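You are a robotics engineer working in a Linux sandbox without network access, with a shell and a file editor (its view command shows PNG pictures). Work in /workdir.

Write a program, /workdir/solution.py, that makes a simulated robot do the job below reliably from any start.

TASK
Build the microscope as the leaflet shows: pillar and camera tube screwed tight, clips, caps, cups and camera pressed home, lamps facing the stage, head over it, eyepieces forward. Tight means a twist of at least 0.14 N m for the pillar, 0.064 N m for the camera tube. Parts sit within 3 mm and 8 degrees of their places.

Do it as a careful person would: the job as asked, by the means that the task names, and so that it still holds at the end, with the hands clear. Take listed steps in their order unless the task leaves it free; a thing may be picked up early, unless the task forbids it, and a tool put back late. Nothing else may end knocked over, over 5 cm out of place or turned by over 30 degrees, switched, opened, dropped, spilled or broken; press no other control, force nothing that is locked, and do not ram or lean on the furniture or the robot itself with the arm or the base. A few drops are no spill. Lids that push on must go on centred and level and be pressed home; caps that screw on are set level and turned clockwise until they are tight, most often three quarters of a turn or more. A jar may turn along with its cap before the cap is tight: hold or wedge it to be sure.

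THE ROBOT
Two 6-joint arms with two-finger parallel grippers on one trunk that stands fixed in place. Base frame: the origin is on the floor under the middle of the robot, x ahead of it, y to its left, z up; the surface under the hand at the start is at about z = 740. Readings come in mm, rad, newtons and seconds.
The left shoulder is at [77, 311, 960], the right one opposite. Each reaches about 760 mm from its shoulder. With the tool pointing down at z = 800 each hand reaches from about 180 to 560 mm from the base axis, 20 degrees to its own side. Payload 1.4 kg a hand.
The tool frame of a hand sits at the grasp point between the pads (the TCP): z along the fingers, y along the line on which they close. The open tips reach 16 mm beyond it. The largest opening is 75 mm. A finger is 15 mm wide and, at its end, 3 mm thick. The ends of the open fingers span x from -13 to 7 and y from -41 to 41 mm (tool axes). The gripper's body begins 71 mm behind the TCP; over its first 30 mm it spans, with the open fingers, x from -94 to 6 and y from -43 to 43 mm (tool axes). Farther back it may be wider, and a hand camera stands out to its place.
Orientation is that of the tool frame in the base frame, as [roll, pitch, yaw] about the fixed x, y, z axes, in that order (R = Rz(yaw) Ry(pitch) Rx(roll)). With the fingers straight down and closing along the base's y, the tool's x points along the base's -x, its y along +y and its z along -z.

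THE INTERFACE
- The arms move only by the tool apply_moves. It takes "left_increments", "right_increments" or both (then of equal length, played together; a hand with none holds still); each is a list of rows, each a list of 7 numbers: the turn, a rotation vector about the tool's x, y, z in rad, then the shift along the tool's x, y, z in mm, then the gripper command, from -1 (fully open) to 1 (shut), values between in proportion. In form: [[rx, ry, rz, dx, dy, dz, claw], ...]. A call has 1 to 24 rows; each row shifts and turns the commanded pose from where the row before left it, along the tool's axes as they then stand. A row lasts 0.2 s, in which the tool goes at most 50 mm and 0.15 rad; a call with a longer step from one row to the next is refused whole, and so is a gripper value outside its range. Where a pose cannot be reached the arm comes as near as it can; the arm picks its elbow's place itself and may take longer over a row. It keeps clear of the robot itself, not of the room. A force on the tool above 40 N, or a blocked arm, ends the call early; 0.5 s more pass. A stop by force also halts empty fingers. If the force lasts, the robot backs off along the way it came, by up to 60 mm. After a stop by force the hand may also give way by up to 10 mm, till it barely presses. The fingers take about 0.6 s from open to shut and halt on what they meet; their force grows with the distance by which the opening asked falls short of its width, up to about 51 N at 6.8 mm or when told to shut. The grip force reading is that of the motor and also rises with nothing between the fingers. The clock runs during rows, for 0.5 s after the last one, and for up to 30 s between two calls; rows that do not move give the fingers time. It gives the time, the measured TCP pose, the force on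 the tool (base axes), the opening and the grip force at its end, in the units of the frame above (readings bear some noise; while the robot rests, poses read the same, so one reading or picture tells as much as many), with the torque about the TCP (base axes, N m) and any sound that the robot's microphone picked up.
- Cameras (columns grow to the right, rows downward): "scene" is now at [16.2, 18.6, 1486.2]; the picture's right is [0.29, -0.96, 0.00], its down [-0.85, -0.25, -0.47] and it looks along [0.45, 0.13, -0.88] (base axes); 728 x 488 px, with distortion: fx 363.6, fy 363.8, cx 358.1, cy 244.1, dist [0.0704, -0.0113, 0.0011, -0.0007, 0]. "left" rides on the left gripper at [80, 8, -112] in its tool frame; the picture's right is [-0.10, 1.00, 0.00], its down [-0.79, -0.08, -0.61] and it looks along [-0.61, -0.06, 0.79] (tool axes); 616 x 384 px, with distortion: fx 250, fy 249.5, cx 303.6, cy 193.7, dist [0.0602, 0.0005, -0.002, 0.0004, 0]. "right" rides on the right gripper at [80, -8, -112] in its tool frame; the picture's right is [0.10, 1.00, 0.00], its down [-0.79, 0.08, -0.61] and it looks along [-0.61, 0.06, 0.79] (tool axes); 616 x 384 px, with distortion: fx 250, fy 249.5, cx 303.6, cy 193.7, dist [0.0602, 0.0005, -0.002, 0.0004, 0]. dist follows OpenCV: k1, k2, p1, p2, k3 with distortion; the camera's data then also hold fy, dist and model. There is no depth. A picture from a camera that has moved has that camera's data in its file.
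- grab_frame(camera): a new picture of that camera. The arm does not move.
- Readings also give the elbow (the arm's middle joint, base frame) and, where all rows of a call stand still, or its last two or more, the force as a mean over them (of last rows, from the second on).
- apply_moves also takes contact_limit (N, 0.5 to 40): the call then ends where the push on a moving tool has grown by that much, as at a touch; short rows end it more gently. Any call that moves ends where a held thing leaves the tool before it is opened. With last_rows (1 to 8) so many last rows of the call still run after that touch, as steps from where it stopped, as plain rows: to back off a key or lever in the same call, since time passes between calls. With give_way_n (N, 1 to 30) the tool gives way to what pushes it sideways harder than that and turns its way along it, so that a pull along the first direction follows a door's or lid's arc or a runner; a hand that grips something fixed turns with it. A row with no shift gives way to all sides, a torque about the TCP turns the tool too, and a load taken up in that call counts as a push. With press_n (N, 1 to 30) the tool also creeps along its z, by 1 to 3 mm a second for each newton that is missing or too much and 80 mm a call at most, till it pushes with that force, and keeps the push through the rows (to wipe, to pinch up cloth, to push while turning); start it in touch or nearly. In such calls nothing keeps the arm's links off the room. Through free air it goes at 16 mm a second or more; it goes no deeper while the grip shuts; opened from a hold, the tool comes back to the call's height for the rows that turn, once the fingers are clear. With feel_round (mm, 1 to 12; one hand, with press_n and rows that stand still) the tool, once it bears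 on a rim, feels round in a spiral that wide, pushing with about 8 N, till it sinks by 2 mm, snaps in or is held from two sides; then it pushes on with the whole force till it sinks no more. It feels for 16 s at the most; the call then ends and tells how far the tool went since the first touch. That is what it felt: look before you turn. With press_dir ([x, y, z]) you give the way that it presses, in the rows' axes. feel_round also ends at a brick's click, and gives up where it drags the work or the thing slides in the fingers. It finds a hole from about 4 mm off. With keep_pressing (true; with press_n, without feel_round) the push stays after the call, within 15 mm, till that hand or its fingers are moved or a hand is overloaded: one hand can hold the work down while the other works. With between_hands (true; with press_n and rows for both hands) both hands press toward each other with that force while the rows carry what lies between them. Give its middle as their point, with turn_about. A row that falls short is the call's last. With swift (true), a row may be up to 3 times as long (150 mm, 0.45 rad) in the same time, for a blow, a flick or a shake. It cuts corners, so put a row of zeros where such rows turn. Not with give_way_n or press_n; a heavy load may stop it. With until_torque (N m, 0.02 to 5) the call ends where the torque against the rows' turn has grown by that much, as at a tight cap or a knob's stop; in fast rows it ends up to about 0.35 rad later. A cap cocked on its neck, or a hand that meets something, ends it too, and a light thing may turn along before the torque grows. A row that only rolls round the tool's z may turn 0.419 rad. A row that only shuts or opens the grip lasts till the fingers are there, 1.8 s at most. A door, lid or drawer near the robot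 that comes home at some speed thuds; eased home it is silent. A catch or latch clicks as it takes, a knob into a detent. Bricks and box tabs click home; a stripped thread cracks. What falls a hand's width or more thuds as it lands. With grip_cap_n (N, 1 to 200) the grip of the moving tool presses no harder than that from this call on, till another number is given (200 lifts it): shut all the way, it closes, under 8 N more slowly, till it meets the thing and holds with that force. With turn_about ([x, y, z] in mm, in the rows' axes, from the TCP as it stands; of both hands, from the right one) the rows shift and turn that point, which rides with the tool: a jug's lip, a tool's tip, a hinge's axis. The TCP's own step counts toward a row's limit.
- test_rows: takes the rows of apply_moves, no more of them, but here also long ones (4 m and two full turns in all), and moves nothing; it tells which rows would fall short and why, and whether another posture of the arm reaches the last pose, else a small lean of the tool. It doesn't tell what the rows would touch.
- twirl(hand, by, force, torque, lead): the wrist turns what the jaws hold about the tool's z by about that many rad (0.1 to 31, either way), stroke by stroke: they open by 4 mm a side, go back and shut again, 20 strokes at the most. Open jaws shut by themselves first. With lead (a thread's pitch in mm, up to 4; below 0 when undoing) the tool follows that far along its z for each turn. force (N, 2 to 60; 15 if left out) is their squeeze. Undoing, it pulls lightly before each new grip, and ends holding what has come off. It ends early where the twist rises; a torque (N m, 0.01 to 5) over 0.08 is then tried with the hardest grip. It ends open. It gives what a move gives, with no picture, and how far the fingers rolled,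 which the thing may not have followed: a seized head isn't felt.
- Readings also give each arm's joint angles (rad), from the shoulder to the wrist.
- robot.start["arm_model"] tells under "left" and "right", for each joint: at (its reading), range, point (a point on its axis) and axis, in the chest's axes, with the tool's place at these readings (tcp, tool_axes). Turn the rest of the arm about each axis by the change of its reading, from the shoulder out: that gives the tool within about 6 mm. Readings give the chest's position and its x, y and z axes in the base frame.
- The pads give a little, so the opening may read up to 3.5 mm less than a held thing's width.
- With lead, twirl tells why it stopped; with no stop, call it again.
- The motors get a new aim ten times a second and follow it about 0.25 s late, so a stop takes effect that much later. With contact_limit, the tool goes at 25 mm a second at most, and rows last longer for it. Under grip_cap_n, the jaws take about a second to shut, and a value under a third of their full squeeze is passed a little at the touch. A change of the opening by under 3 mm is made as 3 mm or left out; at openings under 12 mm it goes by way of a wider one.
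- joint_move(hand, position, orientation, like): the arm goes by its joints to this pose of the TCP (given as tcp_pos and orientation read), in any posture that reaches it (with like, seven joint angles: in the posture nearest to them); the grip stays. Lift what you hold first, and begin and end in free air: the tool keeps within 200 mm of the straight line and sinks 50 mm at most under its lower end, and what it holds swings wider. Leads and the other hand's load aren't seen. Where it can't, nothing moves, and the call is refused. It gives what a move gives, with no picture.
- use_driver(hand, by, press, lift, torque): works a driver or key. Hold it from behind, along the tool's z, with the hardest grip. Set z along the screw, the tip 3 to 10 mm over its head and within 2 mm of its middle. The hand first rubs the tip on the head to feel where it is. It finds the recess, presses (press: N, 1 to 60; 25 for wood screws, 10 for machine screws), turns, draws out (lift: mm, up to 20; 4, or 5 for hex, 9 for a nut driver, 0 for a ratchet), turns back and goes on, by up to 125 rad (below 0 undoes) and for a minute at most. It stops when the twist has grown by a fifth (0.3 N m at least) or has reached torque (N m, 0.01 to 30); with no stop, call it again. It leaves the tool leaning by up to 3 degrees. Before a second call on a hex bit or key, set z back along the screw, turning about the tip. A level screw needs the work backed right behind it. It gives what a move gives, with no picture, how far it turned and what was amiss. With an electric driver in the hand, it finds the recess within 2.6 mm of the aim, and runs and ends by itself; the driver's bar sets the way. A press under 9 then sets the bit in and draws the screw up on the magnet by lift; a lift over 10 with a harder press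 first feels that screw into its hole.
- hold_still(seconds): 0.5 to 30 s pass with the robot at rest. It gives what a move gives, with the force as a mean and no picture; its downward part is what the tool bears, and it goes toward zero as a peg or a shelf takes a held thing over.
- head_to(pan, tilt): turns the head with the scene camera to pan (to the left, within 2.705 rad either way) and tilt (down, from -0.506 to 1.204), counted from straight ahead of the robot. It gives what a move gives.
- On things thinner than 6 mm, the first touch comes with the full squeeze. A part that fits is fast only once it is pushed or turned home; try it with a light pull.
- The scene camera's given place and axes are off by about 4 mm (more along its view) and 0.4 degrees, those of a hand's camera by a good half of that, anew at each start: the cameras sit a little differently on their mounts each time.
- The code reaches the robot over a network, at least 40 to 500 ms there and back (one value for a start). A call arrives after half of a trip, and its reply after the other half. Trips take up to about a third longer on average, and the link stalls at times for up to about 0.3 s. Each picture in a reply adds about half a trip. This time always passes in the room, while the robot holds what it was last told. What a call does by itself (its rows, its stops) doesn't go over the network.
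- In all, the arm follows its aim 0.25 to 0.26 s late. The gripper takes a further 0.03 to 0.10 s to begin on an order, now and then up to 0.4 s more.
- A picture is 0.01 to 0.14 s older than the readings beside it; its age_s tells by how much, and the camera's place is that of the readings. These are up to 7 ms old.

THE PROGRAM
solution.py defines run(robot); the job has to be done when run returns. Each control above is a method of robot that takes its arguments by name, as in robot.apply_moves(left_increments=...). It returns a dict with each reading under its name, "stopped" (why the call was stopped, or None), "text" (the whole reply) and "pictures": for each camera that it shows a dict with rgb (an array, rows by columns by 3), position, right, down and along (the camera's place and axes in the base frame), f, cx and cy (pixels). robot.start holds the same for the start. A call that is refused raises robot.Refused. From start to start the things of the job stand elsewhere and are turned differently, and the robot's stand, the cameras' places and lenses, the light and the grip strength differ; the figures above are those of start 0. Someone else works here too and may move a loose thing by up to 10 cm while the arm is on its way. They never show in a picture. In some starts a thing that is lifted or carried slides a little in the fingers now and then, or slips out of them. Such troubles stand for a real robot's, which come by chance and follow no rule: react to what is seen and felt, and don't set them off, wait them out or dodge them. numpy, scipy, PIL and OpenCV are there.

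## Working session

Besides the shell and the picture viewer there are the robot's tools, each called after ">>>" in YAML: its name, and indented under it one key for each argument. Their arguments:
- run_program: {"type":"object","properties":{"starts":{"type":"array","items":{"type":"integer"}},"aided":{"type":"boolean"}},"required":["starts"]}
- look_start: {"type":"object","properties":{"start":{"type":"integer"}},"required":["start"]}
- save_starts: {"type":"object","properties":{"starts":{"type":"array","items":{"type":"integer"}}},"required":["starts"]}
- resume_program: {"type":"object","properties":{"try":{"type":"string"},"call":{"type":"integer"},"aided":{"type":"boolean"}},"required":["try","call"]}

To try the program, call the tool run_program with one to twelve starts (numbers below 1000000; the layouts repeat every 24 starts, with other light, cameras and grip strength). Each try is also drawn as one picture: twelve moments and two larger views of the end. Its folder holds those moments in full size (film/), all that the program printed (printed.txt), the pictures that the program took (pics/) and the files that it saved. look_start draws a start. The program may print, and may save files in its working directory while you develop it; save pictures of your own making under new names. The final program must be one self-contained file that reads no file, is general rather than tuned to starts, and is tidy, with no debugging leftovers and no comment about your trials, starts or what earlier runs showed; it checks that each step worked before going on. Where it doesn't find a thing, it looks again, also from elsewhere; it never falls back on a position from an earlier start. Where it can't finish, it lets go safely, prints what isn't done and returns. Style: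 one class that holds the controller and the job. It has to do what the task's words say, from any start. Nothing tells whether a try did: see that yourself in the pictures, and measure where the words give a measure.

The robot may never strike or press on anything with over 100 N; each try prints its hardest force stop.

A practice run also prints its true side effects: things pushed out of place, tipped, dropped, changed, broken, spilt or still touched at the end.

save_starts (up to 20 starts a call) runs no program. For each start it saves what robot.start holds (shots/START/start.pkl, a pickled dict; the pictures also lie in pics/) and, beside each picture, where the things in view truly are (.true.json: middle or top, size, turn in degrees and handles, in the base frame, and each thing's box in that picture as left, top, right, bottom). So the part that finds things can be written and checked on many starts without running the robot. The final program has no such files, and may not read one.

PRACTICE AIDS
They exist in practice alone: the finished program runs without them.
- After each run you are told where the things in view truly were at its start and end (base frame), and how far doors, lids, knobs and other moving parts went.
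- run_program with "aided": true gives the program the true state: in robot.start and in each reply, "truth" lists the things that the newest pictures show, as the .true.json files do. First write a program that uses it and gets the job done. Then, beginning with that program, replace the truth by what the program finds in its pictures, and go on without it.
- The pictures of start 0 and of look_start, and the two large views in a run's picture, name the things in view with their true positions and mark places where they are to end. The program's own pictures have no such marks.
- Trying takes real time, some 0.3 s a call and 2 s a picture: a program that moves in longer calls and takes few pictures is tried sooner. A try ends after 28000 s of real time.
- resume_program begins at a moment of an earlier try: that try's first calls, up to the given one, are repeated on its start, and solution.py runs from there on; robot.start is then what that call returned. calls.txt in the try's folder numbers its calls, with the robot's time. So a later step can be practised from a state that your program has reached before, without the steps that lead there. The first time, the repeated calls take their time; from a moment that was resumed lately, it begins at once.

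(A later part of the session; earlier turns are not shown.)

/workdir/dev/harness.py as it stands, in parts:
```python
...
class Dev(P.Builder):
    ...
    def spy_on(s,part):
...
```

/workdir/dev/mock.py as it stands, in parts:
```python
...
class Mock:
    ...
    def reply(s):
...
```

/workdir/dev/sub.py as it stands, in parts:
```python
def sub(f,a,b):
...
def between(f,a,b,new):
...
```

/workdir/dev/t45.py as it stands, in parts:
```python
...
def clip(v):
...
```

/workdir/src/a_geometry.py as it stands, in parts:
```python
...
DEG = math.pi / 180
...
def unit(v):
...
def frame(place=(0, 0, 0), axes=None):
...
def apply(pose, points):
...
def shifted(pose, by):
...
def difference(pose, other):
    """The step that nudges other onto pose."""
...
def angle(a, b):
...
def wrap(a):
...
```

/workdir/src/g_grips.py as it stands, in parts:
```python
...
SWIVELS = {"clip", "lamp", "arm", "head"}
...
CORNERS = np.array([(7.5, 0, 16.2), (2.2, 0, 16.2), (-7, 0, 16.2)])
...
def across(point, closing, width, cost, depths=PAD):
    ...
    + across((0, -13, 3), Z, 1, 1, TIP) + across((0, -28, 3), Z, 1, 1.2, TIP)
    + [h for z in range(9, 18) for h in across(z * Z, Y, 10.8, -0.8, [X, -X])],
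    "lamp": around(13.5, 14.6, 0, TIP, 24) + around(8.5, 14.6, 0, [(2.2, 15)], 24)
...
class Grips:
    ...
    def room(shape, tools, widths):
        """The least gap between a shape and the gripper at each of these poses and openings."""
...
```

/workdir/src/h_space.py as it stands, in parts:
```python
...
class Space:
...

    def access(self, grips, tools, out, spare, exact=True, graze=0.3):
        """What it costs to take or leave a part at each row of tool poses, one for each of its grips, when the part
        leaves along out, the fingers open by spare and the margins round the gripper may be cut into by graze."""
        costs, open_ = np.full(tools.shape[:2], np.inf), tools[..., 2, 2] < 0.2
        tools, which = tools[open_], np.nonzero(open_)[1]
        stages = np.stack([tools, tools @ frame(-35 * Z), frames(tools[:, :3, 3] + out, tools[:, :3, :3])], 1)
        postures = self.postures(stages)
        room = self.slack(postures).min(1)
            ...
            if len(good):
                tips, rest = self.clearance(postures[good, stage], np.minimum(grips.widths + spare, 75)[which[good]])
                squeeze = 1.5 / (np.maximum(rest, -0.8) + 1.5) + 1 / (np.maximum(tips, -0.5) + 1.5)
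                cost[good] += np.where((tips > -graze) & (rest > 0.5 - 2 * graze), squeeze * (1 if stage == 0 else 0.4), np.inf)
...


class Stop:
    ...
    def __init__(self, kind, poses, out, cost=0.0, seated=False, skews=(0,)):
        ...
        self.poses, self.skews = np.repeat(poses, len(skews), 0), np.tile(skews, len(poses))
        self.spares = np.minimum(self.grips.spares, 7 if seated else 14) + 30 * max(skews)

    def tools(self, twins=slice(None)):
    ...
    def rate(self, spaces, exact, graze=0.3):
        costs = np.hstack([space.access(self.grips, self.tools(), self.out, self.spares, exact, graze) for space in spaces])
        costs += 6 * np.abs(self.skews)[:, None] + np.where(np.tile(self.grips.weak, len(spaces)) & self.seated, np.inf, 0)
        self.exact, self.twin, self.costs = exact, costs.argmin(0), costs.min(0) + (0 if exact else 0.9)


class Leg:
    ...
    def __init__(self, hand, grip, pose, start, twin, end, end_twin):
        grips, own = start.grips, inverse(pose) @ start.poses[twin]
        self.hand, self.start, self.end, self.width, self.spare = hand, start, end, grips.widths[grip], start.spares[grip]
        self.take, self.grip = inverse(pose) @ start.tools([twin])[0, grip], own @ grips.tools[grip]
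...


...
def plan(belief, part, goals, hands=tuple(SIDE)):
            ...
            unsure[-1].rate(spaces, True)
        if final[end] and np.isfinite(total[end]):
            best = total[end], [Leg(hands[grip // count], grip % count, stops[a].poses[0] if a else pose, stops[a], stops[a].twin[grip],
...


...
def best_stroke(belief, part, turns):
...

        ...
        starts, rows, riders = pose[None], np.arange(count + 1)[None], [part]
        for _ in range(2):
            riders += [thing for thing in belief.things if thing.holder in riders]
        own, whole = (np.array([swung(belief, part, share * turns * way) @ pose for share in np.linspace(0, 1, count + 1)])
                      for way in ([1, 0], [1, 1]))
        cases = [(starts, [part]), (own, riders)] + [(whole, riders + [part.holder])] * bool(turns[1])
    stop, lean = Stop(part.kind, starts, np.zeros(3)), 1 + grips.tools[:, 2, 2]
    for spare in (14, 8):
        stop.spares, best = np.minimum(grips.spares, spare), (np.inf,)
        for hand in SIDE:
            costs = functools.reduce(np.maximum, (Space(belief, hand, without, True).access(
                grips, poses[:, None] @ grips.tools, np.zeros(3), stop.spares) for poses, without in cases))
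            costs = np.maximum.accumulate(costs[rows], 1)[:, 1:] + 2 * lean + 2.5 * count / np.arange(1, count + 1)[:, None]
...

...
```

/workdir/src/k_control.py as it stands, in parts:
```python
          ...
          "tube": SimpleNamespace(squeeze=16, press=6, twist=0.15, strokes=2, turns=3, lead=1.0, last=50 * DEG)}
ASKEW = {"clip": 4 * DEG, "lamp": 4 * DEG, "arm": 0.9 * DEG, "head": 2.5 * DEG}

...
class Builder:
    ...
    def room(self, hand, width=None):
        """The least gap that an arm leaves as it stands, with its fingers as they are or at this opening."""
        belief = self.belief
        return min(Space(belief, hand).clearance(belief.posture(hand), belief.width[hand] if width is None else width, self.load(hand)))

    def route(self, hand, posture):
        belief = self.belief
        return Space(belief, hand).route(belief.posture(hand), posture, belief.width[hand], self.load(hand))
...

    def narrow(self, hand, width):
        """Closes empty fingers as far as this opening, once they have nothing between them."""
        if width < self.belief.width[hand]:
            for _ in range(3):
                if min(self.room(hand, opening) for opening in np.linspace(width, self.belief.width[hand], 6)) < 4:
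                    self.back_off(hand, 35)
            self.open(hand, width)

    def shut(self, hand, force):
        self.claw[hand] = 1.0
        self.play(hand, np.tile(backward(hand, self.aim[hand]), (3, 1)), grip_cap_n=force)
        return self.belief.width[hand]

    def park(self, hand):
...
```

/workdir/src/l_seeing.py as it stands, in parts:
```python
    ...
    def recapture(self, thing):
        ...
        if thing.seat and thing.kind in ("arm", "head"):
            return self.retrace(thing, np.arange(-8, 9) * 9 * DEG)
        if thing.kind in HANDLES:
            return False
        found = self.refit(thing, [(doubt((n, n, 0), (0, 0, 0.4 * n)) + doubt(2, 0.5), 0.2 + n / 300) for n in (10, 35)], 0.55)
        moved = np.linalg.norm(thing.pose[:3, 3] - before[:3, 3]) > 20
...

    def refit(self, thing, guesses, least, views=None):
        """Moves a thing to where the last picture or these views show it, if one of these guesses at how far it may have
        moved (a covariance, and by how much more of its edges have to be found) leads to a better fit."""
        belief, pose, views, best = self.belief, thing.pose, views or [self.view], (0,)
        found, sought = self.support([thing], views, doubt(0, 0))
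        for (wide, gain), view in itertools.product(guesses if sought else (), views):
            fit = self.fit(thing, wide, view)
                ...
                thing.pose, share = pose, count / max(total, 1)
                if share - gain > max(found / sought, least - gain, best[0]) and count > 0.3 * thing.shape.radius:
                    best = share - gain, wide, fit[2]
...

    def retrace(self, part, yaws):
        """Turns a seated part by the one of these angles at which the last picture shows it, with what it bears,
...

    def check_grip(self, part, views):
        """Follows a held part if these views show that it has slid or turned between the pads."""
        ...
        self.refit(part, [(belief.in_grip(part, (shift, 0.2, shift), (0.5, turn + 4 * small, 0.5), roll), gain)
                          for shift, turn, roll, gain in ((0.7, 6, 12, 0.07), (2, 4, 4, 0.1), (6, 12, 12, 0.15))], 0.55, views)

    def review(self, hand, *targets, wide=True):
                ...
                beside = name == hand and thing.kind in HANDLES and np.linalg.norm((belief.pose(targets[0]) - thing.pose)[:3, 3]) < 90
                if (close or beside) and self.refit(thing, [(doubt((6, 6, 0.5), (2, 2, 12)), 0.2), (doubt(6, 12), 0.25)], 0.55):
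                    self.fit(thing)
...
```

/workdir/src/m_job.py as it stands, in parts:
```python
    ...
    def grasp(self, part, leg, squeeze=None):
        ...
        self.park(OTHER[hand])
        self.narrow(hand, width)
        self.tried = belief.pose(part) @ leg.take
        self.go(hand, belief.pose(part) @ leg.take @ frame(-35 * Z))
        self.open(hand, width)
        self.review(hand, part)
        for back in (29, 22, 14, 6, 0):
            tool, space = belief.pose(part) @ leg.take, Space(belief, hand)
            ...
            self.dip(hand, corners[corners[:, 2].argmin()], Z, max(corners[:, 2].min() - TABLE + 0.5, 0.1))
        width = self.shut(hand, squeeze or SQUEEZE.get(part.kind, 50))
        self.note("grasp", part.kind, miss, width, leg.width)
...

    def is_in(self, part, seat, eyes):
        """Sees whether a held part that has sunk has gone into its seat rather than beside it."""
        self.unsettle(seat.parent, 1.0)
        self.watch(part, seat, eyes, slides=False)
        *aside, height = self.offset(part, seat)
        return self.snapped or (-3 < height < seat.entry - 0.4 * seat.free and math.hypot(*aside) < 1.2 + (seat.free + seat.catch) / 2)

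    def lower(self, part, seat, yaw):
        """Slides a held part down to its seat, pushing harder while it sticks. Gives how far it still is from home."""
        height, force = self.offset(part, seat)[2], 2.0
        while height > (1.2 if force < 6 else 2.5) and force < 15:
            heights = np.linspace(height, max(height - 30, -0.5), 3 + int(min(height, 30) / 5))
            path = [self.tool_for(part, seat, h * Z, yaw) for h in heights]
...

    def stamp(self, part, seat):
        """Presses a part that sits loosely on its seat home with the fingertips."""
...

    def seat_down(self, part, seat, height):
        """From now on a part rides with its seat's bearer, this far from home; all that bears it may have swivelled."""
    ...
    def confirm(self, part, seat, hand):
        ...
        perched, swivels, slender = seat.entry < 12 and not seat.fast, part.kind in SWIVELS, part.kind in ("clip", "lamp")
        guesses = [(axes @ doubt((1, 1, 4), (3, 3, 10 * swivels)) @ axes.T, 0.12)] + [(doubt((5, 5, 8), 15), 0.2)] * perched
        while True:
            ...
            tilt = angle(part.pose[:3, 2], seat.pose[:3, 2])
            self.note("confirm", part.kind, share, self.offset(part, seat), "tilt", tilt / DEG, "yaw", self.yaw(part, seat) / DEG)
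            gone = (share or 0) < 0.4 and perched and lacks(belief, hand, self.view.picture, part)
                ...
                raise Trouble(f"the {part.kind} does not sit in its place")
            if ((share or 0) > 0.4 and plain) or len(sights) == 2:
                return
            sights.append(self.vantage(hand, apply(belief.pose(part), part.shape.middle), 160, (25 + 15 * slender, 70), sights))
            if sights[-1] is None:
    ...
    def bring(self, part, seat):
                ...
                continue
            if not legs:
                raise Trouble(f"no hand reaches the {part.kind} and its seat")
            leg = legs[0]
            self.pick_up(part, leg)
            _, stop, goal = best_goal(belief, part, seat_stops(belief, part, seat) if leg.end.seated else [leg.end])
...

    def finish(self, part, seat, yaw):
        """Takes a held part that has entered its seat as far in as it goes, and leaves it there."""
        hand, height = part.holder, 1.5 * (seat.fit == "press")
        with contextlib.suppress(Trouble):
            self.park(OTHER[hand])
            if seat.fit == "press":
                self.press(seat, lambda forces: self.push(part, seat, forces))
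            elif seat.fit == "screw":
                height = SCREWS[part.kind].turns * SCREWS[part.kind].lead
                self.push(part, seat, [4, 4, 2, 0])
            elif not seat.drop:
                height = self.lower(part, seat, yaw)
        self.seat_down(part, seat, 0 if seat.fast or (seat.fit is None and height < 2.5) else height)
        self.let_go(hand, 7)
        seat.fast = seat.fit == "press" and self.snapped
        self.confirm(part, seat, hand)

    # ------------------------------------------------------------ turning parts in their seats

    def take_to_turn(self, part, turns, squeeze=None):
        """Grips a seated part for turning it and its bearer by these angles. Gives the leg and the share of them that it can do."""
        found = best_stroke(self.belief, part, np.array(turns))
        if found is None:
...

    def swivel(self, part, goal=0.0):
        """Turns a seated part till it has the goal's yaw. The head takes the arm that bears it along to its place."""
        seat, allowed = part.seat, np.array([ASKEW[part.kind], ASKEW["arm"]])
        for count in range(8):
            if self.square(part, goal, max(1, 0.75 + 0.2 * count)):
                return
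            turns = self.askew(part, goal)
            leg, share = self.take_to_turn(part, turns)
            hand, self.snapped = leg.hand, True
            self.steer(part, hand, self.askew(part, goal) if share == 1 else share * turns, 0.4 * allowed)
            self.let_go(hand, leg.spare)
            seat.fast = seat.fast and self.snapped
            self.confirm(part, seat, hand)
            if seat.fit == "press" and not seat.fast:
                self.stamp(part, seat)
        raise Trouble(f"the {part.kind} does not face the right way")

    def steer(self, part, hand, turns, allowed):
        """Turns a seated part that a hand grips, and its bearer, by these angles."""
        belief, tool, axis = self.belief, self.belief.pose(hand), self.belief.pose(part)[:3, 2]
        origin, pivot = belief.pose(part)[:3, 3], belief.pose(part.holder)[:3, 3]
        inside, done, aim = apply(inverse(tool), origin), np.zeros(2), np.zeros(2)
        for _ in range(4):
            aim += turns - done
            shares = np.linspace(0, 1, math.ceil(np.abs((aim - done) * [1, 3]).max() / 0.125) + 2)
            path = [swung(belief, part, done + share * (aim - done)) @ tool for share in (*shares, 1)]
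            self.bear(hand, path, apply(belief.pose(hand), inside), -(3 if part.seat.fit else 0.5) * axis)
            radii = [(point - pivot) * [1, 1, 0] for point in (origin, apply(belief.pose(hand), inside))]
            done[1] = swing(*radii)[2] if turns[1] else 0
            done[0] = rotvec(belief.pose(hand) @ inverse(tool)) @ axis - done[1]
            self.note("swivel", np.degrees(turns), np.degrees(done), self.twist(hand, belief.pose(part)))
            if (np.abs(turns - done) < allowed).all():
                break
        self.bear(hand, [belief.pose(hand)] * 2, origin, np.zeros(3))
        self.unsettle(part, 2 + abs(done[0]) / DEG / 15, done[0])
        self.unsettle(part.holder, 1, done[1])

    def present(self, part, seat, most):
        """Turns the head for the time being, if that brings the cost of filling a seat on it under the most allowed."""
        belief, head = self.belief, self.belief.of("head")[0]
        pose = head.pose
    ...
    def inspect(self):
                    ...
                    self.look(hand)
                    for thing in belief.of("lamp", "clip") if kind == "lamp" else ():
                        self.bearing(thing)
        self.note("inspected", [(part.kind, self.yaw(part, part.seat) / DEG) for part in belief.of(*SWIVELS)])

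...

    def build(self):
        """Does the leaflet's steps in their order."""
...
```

```bash
cd /workdir/dev; python - <<'EOF'
from sub import *
# ---- control
between('src/k_control.py','    def narrow(self, hand, width):','    def shut(self, hand, force):','''    def prepare(self, hand, width):
        """Brings empty fingers to this opening, once they have room for that."""
        for _ in range(3 * (abs(width - self.belief.width[hand]) > 3)):
            if min(self.room(hand, opening) for opening in np.linspace(width, self.belief.width[hand], 6)) < 3:
                self.back_off(hand, 35)
        self.open(hand, width)

''')
sub('src/k_control.py','ASKEW = {"clip": 4 * DEG, "lamp": 4 * DEG,','ASKEW = {"clip": 5 * DEG, "lamp": 3.5 * DEG,')
# ---- space
sub('src/h_space.py','def access(self, grips, tools, out, spare, exact=True, graze=0.3):','def access(self, grips, tools, out, spare, exact=True, graze=0.3, wary=1):')
sub('src/h_space.py','''leaves along out, the fingers open by spare and the margins round the gripper may be cut into by graze."""''','''leaves along out, the fingers open by spare and the margins round the gripper may be cut into by graze.
        Narrow gaps count wary times."""''')
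sub('src/h_space.py','''        tools, which = tools[open_], np.nonzero(open_)[1]
''','''        tools, which = tools[open_], np.nonzero(open_)[1]
        widths = np.broadcast_to(np.minimum(grips.widths + spare, 75), open_.shape)[open_]
''')
sub('src/h_space.py','np.minimum(grips.widths + spare, 75)[which[good]])','widths[good])')
sub('src/h_space.py','squeeze = 1.5 / (np.maximum(rest, -0.8) + 1.5)','squeeze = 1.5 * wary / (np.maximum(rest, -0.8) + 1.5)')
sub('src/h_space.py','''        self.spares = np.minimum(self.grips.spares, 7 if seated else 14) + 30 * max(skews)
''','''        self.spares = np.minimum(self.grips.spares, 7 if seated else 14) + 30 * np.abs(self.skews)[:, None]
''')
sub('src/h_space.py','costs += 6 * np.abs(self.skews)','costs += 8 * np.abs(self.skews)')
sub('src/h_space.py','grips.widths[grip], start.spares[grip]','grips.widths[grip], start.spares[twin, grip]')
sub('src/h_space.py','if final[end] and np.isfinite(total[end]):','if final[end] and total[end] < best[0]:')
sub('src/h_space.py','''        stop.spares, best = np.minimum(grips.spares, spare), (np.inf,)
''','''        stop.spares[:], best = np.minimum(grips.spares, spare), (np.inf,)
''')
sub('src/h_space.py','''grips, poses[:, None] @ grips.tools, np.zeros(3), stop.spares) for poses, without in cases))''','''grips, poses[:, None] @ grips.tools, np.zeros(3), stop.spares[0], wary=wary) for poses, without in cases))''')
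sub('src/h_space.py','''    stop, lean = Stop(part.kind, starts, np.zeros(3)), 1 + grips.tools[:, 2, 2]
''','''    stop, lean, wary = Stop(part.kind, starts, np.zeros(3)), 1 + grips.tools[:, 2, 2], {"head": 6, "lamp": 2}.get(part.kind, 1)
''')
sub('src/g_grips.py','''    + [h for z in range(9, 18) for h in across(z * Z, Y, 10.8, -0.8, [X, -X])],''','''    + [h for z in range(9, 18) for h in across(z * Z, Y, 10.8, -0.8, [X, -X])] + across(3 * Z, Z, 22.5, 1.5, [X, -X]),''')
# ---- seeing
sub('src/l_seeing.py','''            return self.retrace(thing, np.arange(-8, 9) * 9 * DEG)
''','''            return view.name in SIDE and self.retrace(thing)
''')
sub('src/l_seeing.py','def refit(self, thing, guesses, least, views=None):','def refit(self, thing, guesses, views=None, enough=1.0):')
sub('src/l_seeing.py','''leads to a better fit."""
        belief, pose, views, best''','''leads to a better fit.
        It stays where enough of its edges are found as it is."""
        belief, pose, views, best''')
sub('src/l_seeing.py','itertools.product(guesses if sought else (), views)','itertools.product(guesses if found < enough * sought else (), views)')
sub('src/l_seeing.py','max(found / sought, least - gain, best[0])','max(found / sought, 0.55 - gain, best[0])')
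sub('src/l_seeing.py','for n in (10, 35)], 0.55)','for n in (10, 35)])')
sub('src/l_seeing.py','(doubt(6, 12), 0.25)], 0.55):','(doubt(6, 12), 0.25)]):')
between('src/l_seeing.py','    def retrace(self, part, yaws):','    def check_grip(self, part, views):','''    def retrace(self, part, yaws=np.arange(-8, 9) * 9 * DEG):
        """Turns a seated part by the one of these angles at which the last picture shows it, with what it bears,
        clearly better than as it is; a head may also have swung with its arm. Tells whether there is such an angle."""
        bearer, merits = part.holder, []
        poses, swings = (part.pose, bearer.pose), np.array([-11, -7, -3.5, 3.5, 7, 11]) * DEG if part.kind == "head" else ()
        turns = [(0, 0), *((abs(turn) * turn, turn) for turn in swings), *((yaw, 0) for yaw in yaws)]
        for turn in turns:
            part.pose, bearer.pose = map(about_z, poses, turn)
            borne = [thing for thing in self.belief.things if thing.holder is part]
            found, sought = np.add(self.support([part], [self.view], doubt(1 + 0.5 * bool(turn[1]), (0.3, 0.3, 4))),
                                   self.support(borne, [self.view], doubt(1 + 0.05 * part.shape.radius, (0.3, 0.3, 4))))
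            merits.append(found / (sought + 0.2 * part.shape.radius))
            if merits[0] > 0.6:
                break
        (part.pose, bearer.pose), best = poses, np.argmax(merits)
        self.note("retrace", part.kind, merits[0], merits[best], np.degrees(turns[best]))
        if merits[best] > max(merits[0] + 0.12, 0.5):
            self.unsettle(part, 5, turns[best][0])
            self.unsettle(bearer, 1, turns[best][1])
        elif merits[0] > 0.45:
            self.unsettle(part, 4)
        return merits[best] > 0.5

    def bearing(self, part):
        """Finds which way a seated clip or lamp faces, trying all round. Tells whether the last picture shows that:
        it has to look down on the part."""
        if angle(self.belief.pose(part)[:3, 3] - self.view.picture.read[:3, 3], -Z) > 65 * DEG:
            return False
        turn = self.blade_turn(part) if part.kind == "clip" else self.lamp_turn(part)
        if turn is not None:
            self.unsettle(part, 2 if part.kind == "clip" else 4, turn)
        return turn is not None

    def blade_turn(self, clip):
        merits = blade_merits(self.belief, self.view.name, self.view.picture, clip)
        turns = wrap(YAWS - self.yaw(clip, clip.seat))
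        best = np.argmax(merits + 3 * np.exp(-(turns / (8 * DEG)) ** 2))
        near = wrap(YAWS - YAWS[best])
        weights = np.maximum(merits - 0.6 * merits[best], 0) * (np.abs(near) < 9 * DEG)
        self.note("blade", merits[np.abs(turns).argmin()], merits[best], YAWS[best] / DEG, turns[best] / DEG, self.spy_on(clip))
        return turns[best] + near @ weights / weights.sum() if merits[best] > 7.5 else None

    def lamp_turn(self, lamp):
        pose, turns, merits = lamp.pose, np.arange(40) * 9 * DEG, []
        for turn in turns:
            lamp.pose = about_z(pose, turn)
            found, sought = self.support([lamp], [self.view], doubt(0.7, (1, 1, 4)))
            merits.append(1.7 * found - 0.7 * sought)
        lamp.pose, best = pose, np.argmax(merits)
        self.note("bearing", merits[0], merits[best], turns[best] / DEG)
        return turns[best] * (merits[best] > merits[0] + 5) if merits[best] > 14 else None

''')
sub('src/l_seeing.py','''                          for shift, turn, roll, gain in ((0.7, 6, 12, 0.07), (2, 4, 4, 0.1), (6, 12, 12, 0.15))], 0.55, views)''','''                          for shift, turn, roll, gain in ((0.7, 6, 12, 0.07), (2, 4, 4, 0.1), (6, 12, 12, 0.15))],
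                   views, 1 if part.kind in ("clip", "lamp") else 0.6)''')
# ---- job
sub('src/m_job.py','''        self.narrow(hand, width)
        self.tried = belief.pose(part) @ leg.take
        self.go(hand, belief.pose(part) @ leg.take @ frame(-35 * Z))
        self.open(hand, width)
''','''        self.prepare(hand, width)
        self.tried = belief.pose(part) @ leg.take
        self.go(hand, belief.pose(part) @ leg.take @ frame(-35 * Z))
''')
sub('src/m_job.py','''        self.narrow(hand, width)
        self.tried = belief.pose(part) @ touch
        self.go(hand, belief.pose(part) @ frame(12 * Z) @ touch)
        self.open(hand, width)
''','''        self.prepare(hand, width)
        self.tried = belief.pose(part) @ touch
        self.go(hand, belief.pose(part) @ frame(12 * Z) @ touch)
''')
between('src/m_job.py','        for back in (29, 22, 14, 6, 0):','        width = self.shut(hand','''        flush = part.kind == "clip" and apply(self.tried, CORNERS)[:, 2].min() < TABLE + 2
        for back in (29, 22, 14, 6, 0):
            tool, space = belief.pose(part) @ leg.take, Space(belief, hand)
            tight = back and min(space.clearance(space.postures(tool @ frame(min(8 - back, -4) * Z)), width)) < 5.5
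            target, loose = tool @ frame(-back * Z), tool[:3, 2] if back > 6 else None
            if flush and not back:
                loose = unit(self.fall(hand, tool[:3, 3]))
                target = shifted(tool, -2 * loose)
            if back == 14 and not tight:
                self.slide(hand, target)
            elif tight or back < 14:
                tolerance = 1.5 if tight else 2.5 if back else 1.0 if part.shape.radius < 32 or part.kind in ("plate", "lamp") else 2.0
                miss = self.settle(hand, target, None, loose, tolerance)
                if np.linalg.norm(miss[:3]) > 5 + 0.5 * back + flush:
                    raise Trouble(f"something is in the way at the {part.kind}")
            if back == 14:
                self.review(hand, part, wide=False)
        if flush:
            corner = min(apply(belief.pose(hand), CORNERS), key=lambda corner: corner[2])
            self.dip(hand, corner, Z, max(corner[2] - TABLE + 0.5, 0.1))
''')
between('src/m_job.py','    def is_in(self, part, seat, eyes):','    def lower(self, part, seat, yaw):','''    def is_in(self, part, seat, eyes):
        """Sees whether a held part that has sunk has gone into its seat rather than beside it."""
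        firm = seat.fit == "press" and seat.on != "base"
        if firm:
            self.push(part, seat, [5, 7, 7, 4])
        self.unsettle(seat.parent, 1.0)
        self.watch(part, seat, eyes, slides=False)
        *aside, height = self.offset(part, seat)
        centred = math.hypot(*aside) < 1.2 + (seat.free + seat.catch) / 2 or (seat.on == "base" and height < 0.25 * seat.entry)
        return self.snapped or (centred and -3 < height < seat.entry - (0.4 + 0.1 * firm) * seat.free)

''')
between('src/m_job.py','    def stamp(self, part, seat):','    def seat_down(self, part, seat, height):','''    def lean_on(self, seat, hand, tool, point):
        """Presses a seated part home with a hand that is to bear on this point of it at this pose."""
        axis = self.home(seat)[:3, 2]

        def push(forces):
            self.bear(hand, [tool] * len(forces), point, -np.outer(forces, axis))
            self.note("leaned", max(forces), difference(self.belief.pose(hand), tool), np.array(self.reply[hand + "_wrist_force"]))
            return difference(self.belief.pose(hand), tool)[:3] @ axis + 3

        push([1, 2, 3])
        self.press(seat, push)

    def stamp(self, part, seat):
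        """Presses a part that sits loosely on its seat home with the fingertips."""
        self.snapped = False
        axis, (hand, tool, top) = self.home(seat)[:3, 2], self.touch(part, seat)
        self.lean_on(seat, hand, tool, top)
        self.withdraw(hand, 30 * axis, 30 * unit(axis - self.belief.pose(hand)[:3, 2]))
        self.seat_down(part, seat, 0 if seat.fast else self.offset(part, seat)[2])
        self.confirm(part, seat, hand)
        if not seat.fast:
            raise Trouble(f"the {part.kind} has not snapped in")

''')
between('src/m_job.py','        guesses = [(axes @ doubt((1, 1, 4)','            self.note("confirm"','''        aside, lean = (1, 3) if perched else (0.4, seat.lean)
        guesses = [(axes @ doubt((aside, aside, 4), (lean, lean, 10 * swivels)) @ axes.T, 0.12)] + [(doubt((5, 5, 8), 15), 0.2)] * perched
        while True:
            self.look(hand, seat.parent, but=part)
            part.sure = not slender or self.bearing(part)
            share = self.fit(part)
            if share is not None and share < (0.35 if part.kind == "clip" else 0.55):
                turned_off = swivels and not slender and self.retrace(part)
                if turned_off or (not seat.fast and (part.sure or sights) and self.refit(part, guesses)):
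                    share = self.fit(part)
            *aside, height = self.offset(part, seat)
            tilt = angle(part.pose[:3, 2], seat.pose[:3, 2])
''')
sub('src/m_job.py','''            if ((share or 0) > 0.4 and plain) or len(sights) == 2:
                return
''','''            if height < -1.5:
                self.seat_down(part, seat, 0)
            if (part.sure and ((share or 0) > 0.4 or part.kind == "clip")) or len(sights) == 2:
                return
''')
sub('src/m_job.py','''            if not legs:
                raise Trouble(f"no hand reaches''','''            if not legs:
                self.lose(part)
                part.clues = []
                raise Trouble(f"no hand reaches''')
between('src/m_job.py','    def finish(self, part, seat, yaw):','    # ------------------------------------------------------------ turning parts','''    def finish(self, part, seat, yaw):
        """Takes a held part that has entered its seat as far in as it goes, and leaves it there. A clip stays loose for now."""
        hand, height, pressed = part.holder, 1.5 * (seat.fit == "press"), seat.fit == "press" and part.kind != "clip"
        with contextlib.suppress(Trouble):
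            self.park(OTHER[hand])
            if pressed:
                self.press(seat, lambda forces: self.push(part, seat, forces))
            elif seat.fit:
                height = height or SCREWS[part.kind].turns * SCREWS[part.kind].lead
                self.push(part, seat, [4, 4, 2, 0])
            elif not seat.drop:
                height = self.lower(part, seat, yaw)
        if pressed and not self.snapped:
            if not self.is_in(part, seat, [hand]):
                raise Trouble(f"the {part.kind} has slid off its seat")
            self.push(part, seat, [2, 0])
        self.seat_down(part, seat, 0 if seat.fast or (seat.fit is None and height < 2.5) else height)
        self.let_go(hand, 7)
        seat.fast = seat.fit == "press" and self.snapped
        self.confirm(part, seat, hand)

''')
between('src/m_job.py','    def swivel(self, part, goal=0.0):','    def steer(self','''    def swivel(self, part, goal=0.0):
        """Turns a seated part till it has the goal's yaw. The head takes the arm that bears it along to its place."""
        for count in range(8):
            if self.square(part, goal, max(1, 0.75 + 0.2 * count)):
                return
            turns = self.askew(part, goal)
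            leg, share = self.take_to_turn(part, turns)
            self.steer(part, leg.hand, self.askew(part, goal) if share == 1 else share * turns)
            self.let_go(leg.hand, leg.spare)
            self.confirm(part, part.seat, leg.hand)
        raise Trouble(f"the {part.kind} does not face the right way")

    def fasten(self, clip, seat):
        """Turns a clip in its hole till its blade is seen to lie over the plate, and presses it home.
        One that is home has to be drawn up a little before it turns."""
        hand = max(SIDE, key=lambda hand: SIDE[hand] * self.tip(clip)[1])
        for count in range(7):
            square, turns = self.square(clip, 0, 1 + 0.06 * count), self.askew(clip)
            if square and seat.fast and clip.sure:
                return
            if square and seat.fast:
                self.park(OTHER[hand])
                self.vantage(hand, self.tip(clip) + 12 * Z, 150, (40, 80))
                self.confirm(clip, seat, hand)
            elif square and clip.sure and (count > 1 or len(self.belief.failed) > 2):
                self.stamp(clip, seat)
            else:
                leg, share = self.take_to_turn(clip, turns)
                hand, self.snapped = leg.hand, seat.fast
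                try:
                    self.twirl(clip, hand, self.askew(clip) if share == 1 else share * turns)
                    if not self.snapped and self.square(clip, 0, 1) and (clip.sure or count > 2):
                        self.lean_on(seat, hand, self.belief.pose(hand), self.tip(clip))
                    self.let_go(hand, leg.spare)
                finally:
                    seat.fast = self.snapped
                    self.seat_down(clip, seat, 0 if seat.fast else 1.5)
                self.confirm(clip, seat, hand)
        raise Trouble("the clip does not lie over the plate")

    def twirl(self, clip, hand, turns):
        """Turns a seated clip that a hand grips, and then by what its blade is seen to lack if that is little."""
        if self.snapped:
            self.dip(hand, self.tip(clip), Z, -1.5)
        for _ in range(3):
            if abs(turns[0]) > 2 * DEG:
                self.steer(clip, hand, turns)
            self.look(hand, clip.holder, but=clip)
            clip.sure, turns = self.bearing(clip) or clip.sure, self.askew(clip)
            if not 2.5 * DEG < abs(turns[0]) < 20 * DEG:
                break

''')
sub('src/m_job.py','def steer(self, part, hand, turns, allowed):','def steer(self, part, hand, turns):')
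sub('src/m_job.py','-(3 if part.seat.fit else 0.5) * axis)','-0.5 * axis)')
sub('src/m_job.py','if (np.abs(turns - done) < allowed).all():','if (np.abs(turns - done) < 0.4 * np.array([ASKEW[part.kind], ASKEW["arm"]])).all():')
sub('src/m_job.py','''        belief = self.belief
        self.find_all()
        if seat.part is None:''','''        belief = self.belief
        if any(map(belief.held, SIDE)):
            self.recover()
        self.find_all()
        if seat.part is None:''')
sub('src/m_job.py','''        if seat.fit == "press" and not seat.fast:
            self.stamp(seat.part, seat)
        if seat.fit == "screw" and not seat.fast:
            self.screw(seat.part, seat)
        if seat.kind in SWIVELS:
            self.swivel(seat.part)
''','''        if seat.kind == "clip":
            self.fasten(seat.part, seat)
        elif seat.kind in SWIVELS:
            self.swivel(seat.part)
        elif seat.fit and not seat.fast:
            (self.stamp if seat.fit == "press" else self.screw)(seat.part, seat)
''')
sub('src/m_job.py','''                    for thing in belief.of("lamp", "clip") if kind == "lamp" else ():
                        self.bearing(thing)
''','''                    if kind == "lamp" and self.bearing(part):
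                        self.fit(part)
''')
between('src/m_job.py','        for _ in range(2):\n            with contextlib.suppress(*self.setbacks):\n                self.inspect()','    def build(self):','''        for _ in range(3):
            with contextlib.suppress(*self.setbacks):
                self.inspect()
            seats = [part.seat for part in self.belief.of("head", "lamp") if not self.square(part, 0, 1.1)]
            if None not in [self.achieve(seat) for seat in seats]:
                break
        for lamp in self.belief.of("lamp"):
            lamp.seat.flaw = None if self.square(lamp, 0, 2) else lamp.seat.flaw

''')
EOF
cat sub.py; grep -n "refit(\|retrace(\|narrow(" ../src/*.py | cut -c1-170; grep -n "def wrap" -A3 ../src/a_geometry.py
```

```text
def sub(f,a,b):
    f='/workdir/'+f; s=open(f).read(); assert s.count(a)==1,(f,a,s.count(a)); open(f,'w').write(s.replace(a,b))
def between(f,a,b,new):
    f='/workdir/'+f; s=open(f).read(); i=s.index(a); j=s.index(b,i) if b else len(s); open(f,'w').write(s[:i]+new+s[j:])
../src/l_seeing.py:35:            return view.name in SIDE and self.retrace(thing)
../src/l_seeing.py:38:        found = self.refit(thing, [(doubt((n, n, 0), (0, 0, 0.4 * n)) + doubt(2, 0.5), 0.2 + n / 300) for n in (10, 35)])
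../src/l_seeing.py:52:    def refit(self, thing, guesses, views=None, enough=1.0):
../src/l_seeing.py:71:    def retrace(self, part, yaws=np.arange(-8, 9) * 9 * DEG):
../src/l_seeing.py:127:        self.refit(part, [(belief.in_grip(part, (shift, 0.2, shift), (0.5, turn + 4 * small, 0.5), roll), gain)
../src/l_seeing.py:142:                if (close or beside) and self.refit(thing, [(doubt((6, 6, 0.5), (2, 2, 12)), 0.2), (doubt(6, 12), 0.25)]):
../src/m_job.py:349:                turned_off = swivels and not slender and self.retrace(part)
../src/m_job.py:350:                if turned_off or (not seat.fast and (part.sure or sights) and self.refit(part, guesses)):
../src/m_job.py:441:        self.retrace(bearer, np.linspace(0, stroke, int(abs(stroke) / (9 * DEG)) + 2)[1:])
102:def wrap(a):
103-    return (a + math.pi) % (2 * math.pi) - math.pi
104-
105-
```

```bash
cd /workdir/dev; sed -i 's/self\.twirl(/self.aim_blade(/; s/def twirl(self, clip/def aim_blade(self, clip/' ../src/m_job.py; cat sol_mech.py; ls ../runs/036_start1/state_* | sed 's/.*state_//; s/.pkl//' | sort -n | tr '\n' ' '; timeout 500 env SAY=TROUBLE,stroke,plan,blade python mock.py 036_start1 $(ls ../runs/036_start1/state_* | sed 's/.*state_//; s/.pkl//' | sort -n | sed -n 3p) '
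import builtins
Builder.blade_turn=lambda s,c: 0.0' 2>&1 | tail -40 | cut -c1-150
```

```text
exec(open('/workdir/dev/harness.py').read())
def run(robot):
    global AIDED
    AIDED='truth' in robot.start; b=Dev(Tap(robot)); cfg={}; exec(open('/workdir/dev/cfg.py').read(),cfg)
    b.limit=cfg.get('LIMIT',999); S=int(os.getcwd().split('start')[-1].split('_')[0])
    if cfg.get('STATE'): b.restore(glob.glob('/workdir/runs/'+cfg['STATE'])[0]); b.survey=lambda:None
    try:
        if 'before' in cfg: cfg['before'](b,P,np,S)
        b.work(); b.note('== END')
    except SystemExit: b.note('== TIME UP')
    except Exception: LOG.write('CRASH '+traceback.format_exc())
78 148 259 442 575 643 692 863 900 940 1021 1067 1205 1228 1291 1338 1377 1423 1465 1523 1539 1559 1620 1634 1 plan clip 5.844113870304518 [('left', np.float64(59.95973884868764))]
22 stroke clip left [75.  0.] 1.0 14.930761936563803 [-0.   0.   9.5]
35 plan clip 14.035808995719176 [('left', np.float64(5.0459683254727965)), ('left', np.float64(59.95973884868752))]
55 plan clip 8.333804722485368 [('left', np.float64(59.95973884868752))]
74 stroke clip left [74.97  0.  ] 1.0 22.439109492140073 [-0.   0.   9.5]
86 plan lamp 5.458650293636233 [('left', np.float64(37.48416313220095))]
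112 stroke lamp left [75.  0.] 1.0 14.927045582045258 [-0.   0.  13.5]
127 plan lamp 8.642817427792565 [('left', np.float64(79.8500871012517))]
152 plan pillar 0.6719501788961596 [('right', np.float64(67.4768735089827))]
175 stroke pillar left [-200.    0.] 0.6296296296296297 59.97688033992588 [  0.   0. 100.]
245 plan sleeve 0.9885845393407886 [('left', np.float64(59.93466920941029))]
273 plan arm 1.2870984098198368 [('left', np.float64(52.44534483768892))]
297 plan cap 1.4076623201345029 [('left', np.float64(44.92845297188554))]
320 plan head 1.3816859272044155 [('right', np.float64(29.945340252852066))]
352 plan tube 1.1712590929556663 [('right', np.float64(67.54840326753308))]
375 stroke tube left [-200.    0.] 0.6296296296296297 37.468048446330634 [ 0.  0. 17.]
435 plan camera 0.9769903307600468 [('right', np.float64(44.94533845655931))]
459 plan eyepiece 0.8046860240999096 [('right', np.float64(72.13766965195876))]
482 plan eyepiece 0.8539192677253237 [('right', np.float64(26.391710479778826))]
507 plan cup 1.195663262220064 [('right', np.float64(61.82248383305641))]
528 plan cup 1.3501073465896551 [('right', np.float64(26.391710479778784))]
The microscope is built.
calls 561 cpu 93.23371362686157
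```

```bash
cd /workdir/dev; cat > cfg.py <<'EOF'
LIMIT=32
def before(b,P,np,S):
    b.survey(); b.survey=lambda:None; b.find_all(); B=b.belief; steps=b.steps
    if S%24 in (6,8,16,19):
        base,pil,arm,head=(B.of(k)[0] for k in('base','pillar','arm','head')); seat=steps[8][0]; seat.parent=arm
        keep=pil.pose,arm.pose; pil.pose=base.pose@steps[4][0].pose; arm.pose=pil.pose@steps[6][0].pose
        cost,legs=P.plan(B,head,P.seat_stops(B,head,seat)); pil.pose,arm.pose=keep
        leg=legs[0]; h=leg.hand; rest=head.pose; b.note('EXP plan',cost,leg.point,leg.width,len(legs))
        def say(w):
            r=B.read[h]; b.note('EXP',w,'tcp',B.pose(h)[:3,3],'lead',(b.lead(h,r)*1e3).round().tolist(),'lag',((P.backward(h,b.aim[h])-r-b.lead(h,r))*1e3).round().tolist(),'off',P.difference(b.aim[h],P.tool_pose(b.reply,h)),np.array(b.reply[h+'_wrist_force']))
        def attempt(w,f):
            try: f()
            except P.Trouble as e: b.note('EXP TROUBLE',w,b.reply['stopped']); say(w); b.take(b.robot.hold_still(seconds=1.0)); say('after'); return False
            say(w); return True
        try:
            b.grasp(head,leg); b.hold(head,leg); say('held'); start=B.pose(h); play=b.play
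            def short(hand,aims,**k):
                for i in range(0,len(aims),3): play(hand,aims[i:i+3],**k); say('short')
            b.play=short
            ok=attempt('lift',lambda:b.slide(h,P.shifted(start,30*P.Z))); del b.play
            b.look(h,head); b.note('EXP seen',b.spy_on(head))
            for n in (4,7,12,24):
                ok=ok and attempt('still %d'%n,lambda:b.play(h,np.tile(P.backward(h,b.aim[h]),(n,1))))
            ok=ok and attempt('up',lambda:b.slide(h,P.shifted(start,60*P.Z),3))
            attempt('down',lambda:b.slide(h,P.shifted(start,1*P.Z),12))
            attempt('relift',lambda:b.slide(h,P.shifted(start,45*P.Z)))
            attempt('down',lambda:b.slide(h,P.shifted(start,-2*P.Z),12))
            B.hand_over(head,None); B.place(head,rest,P.doubt((5,5,1),(1,1,5))); b.relax(h); b.let_go(h,10); b.park(h); b.lose(head)
        except P.Trouble as e:
            b.note('EXP FAILED',e); b.clear()
    b.steps=steps[1:4] if S%24 in (4,13,1,3) else steps[1:3]; b.square_up=lambda:None
EOF
: > ../tmp/crashes; cmp sol_mech.py ../solution.py
```

```text
(no output)
```

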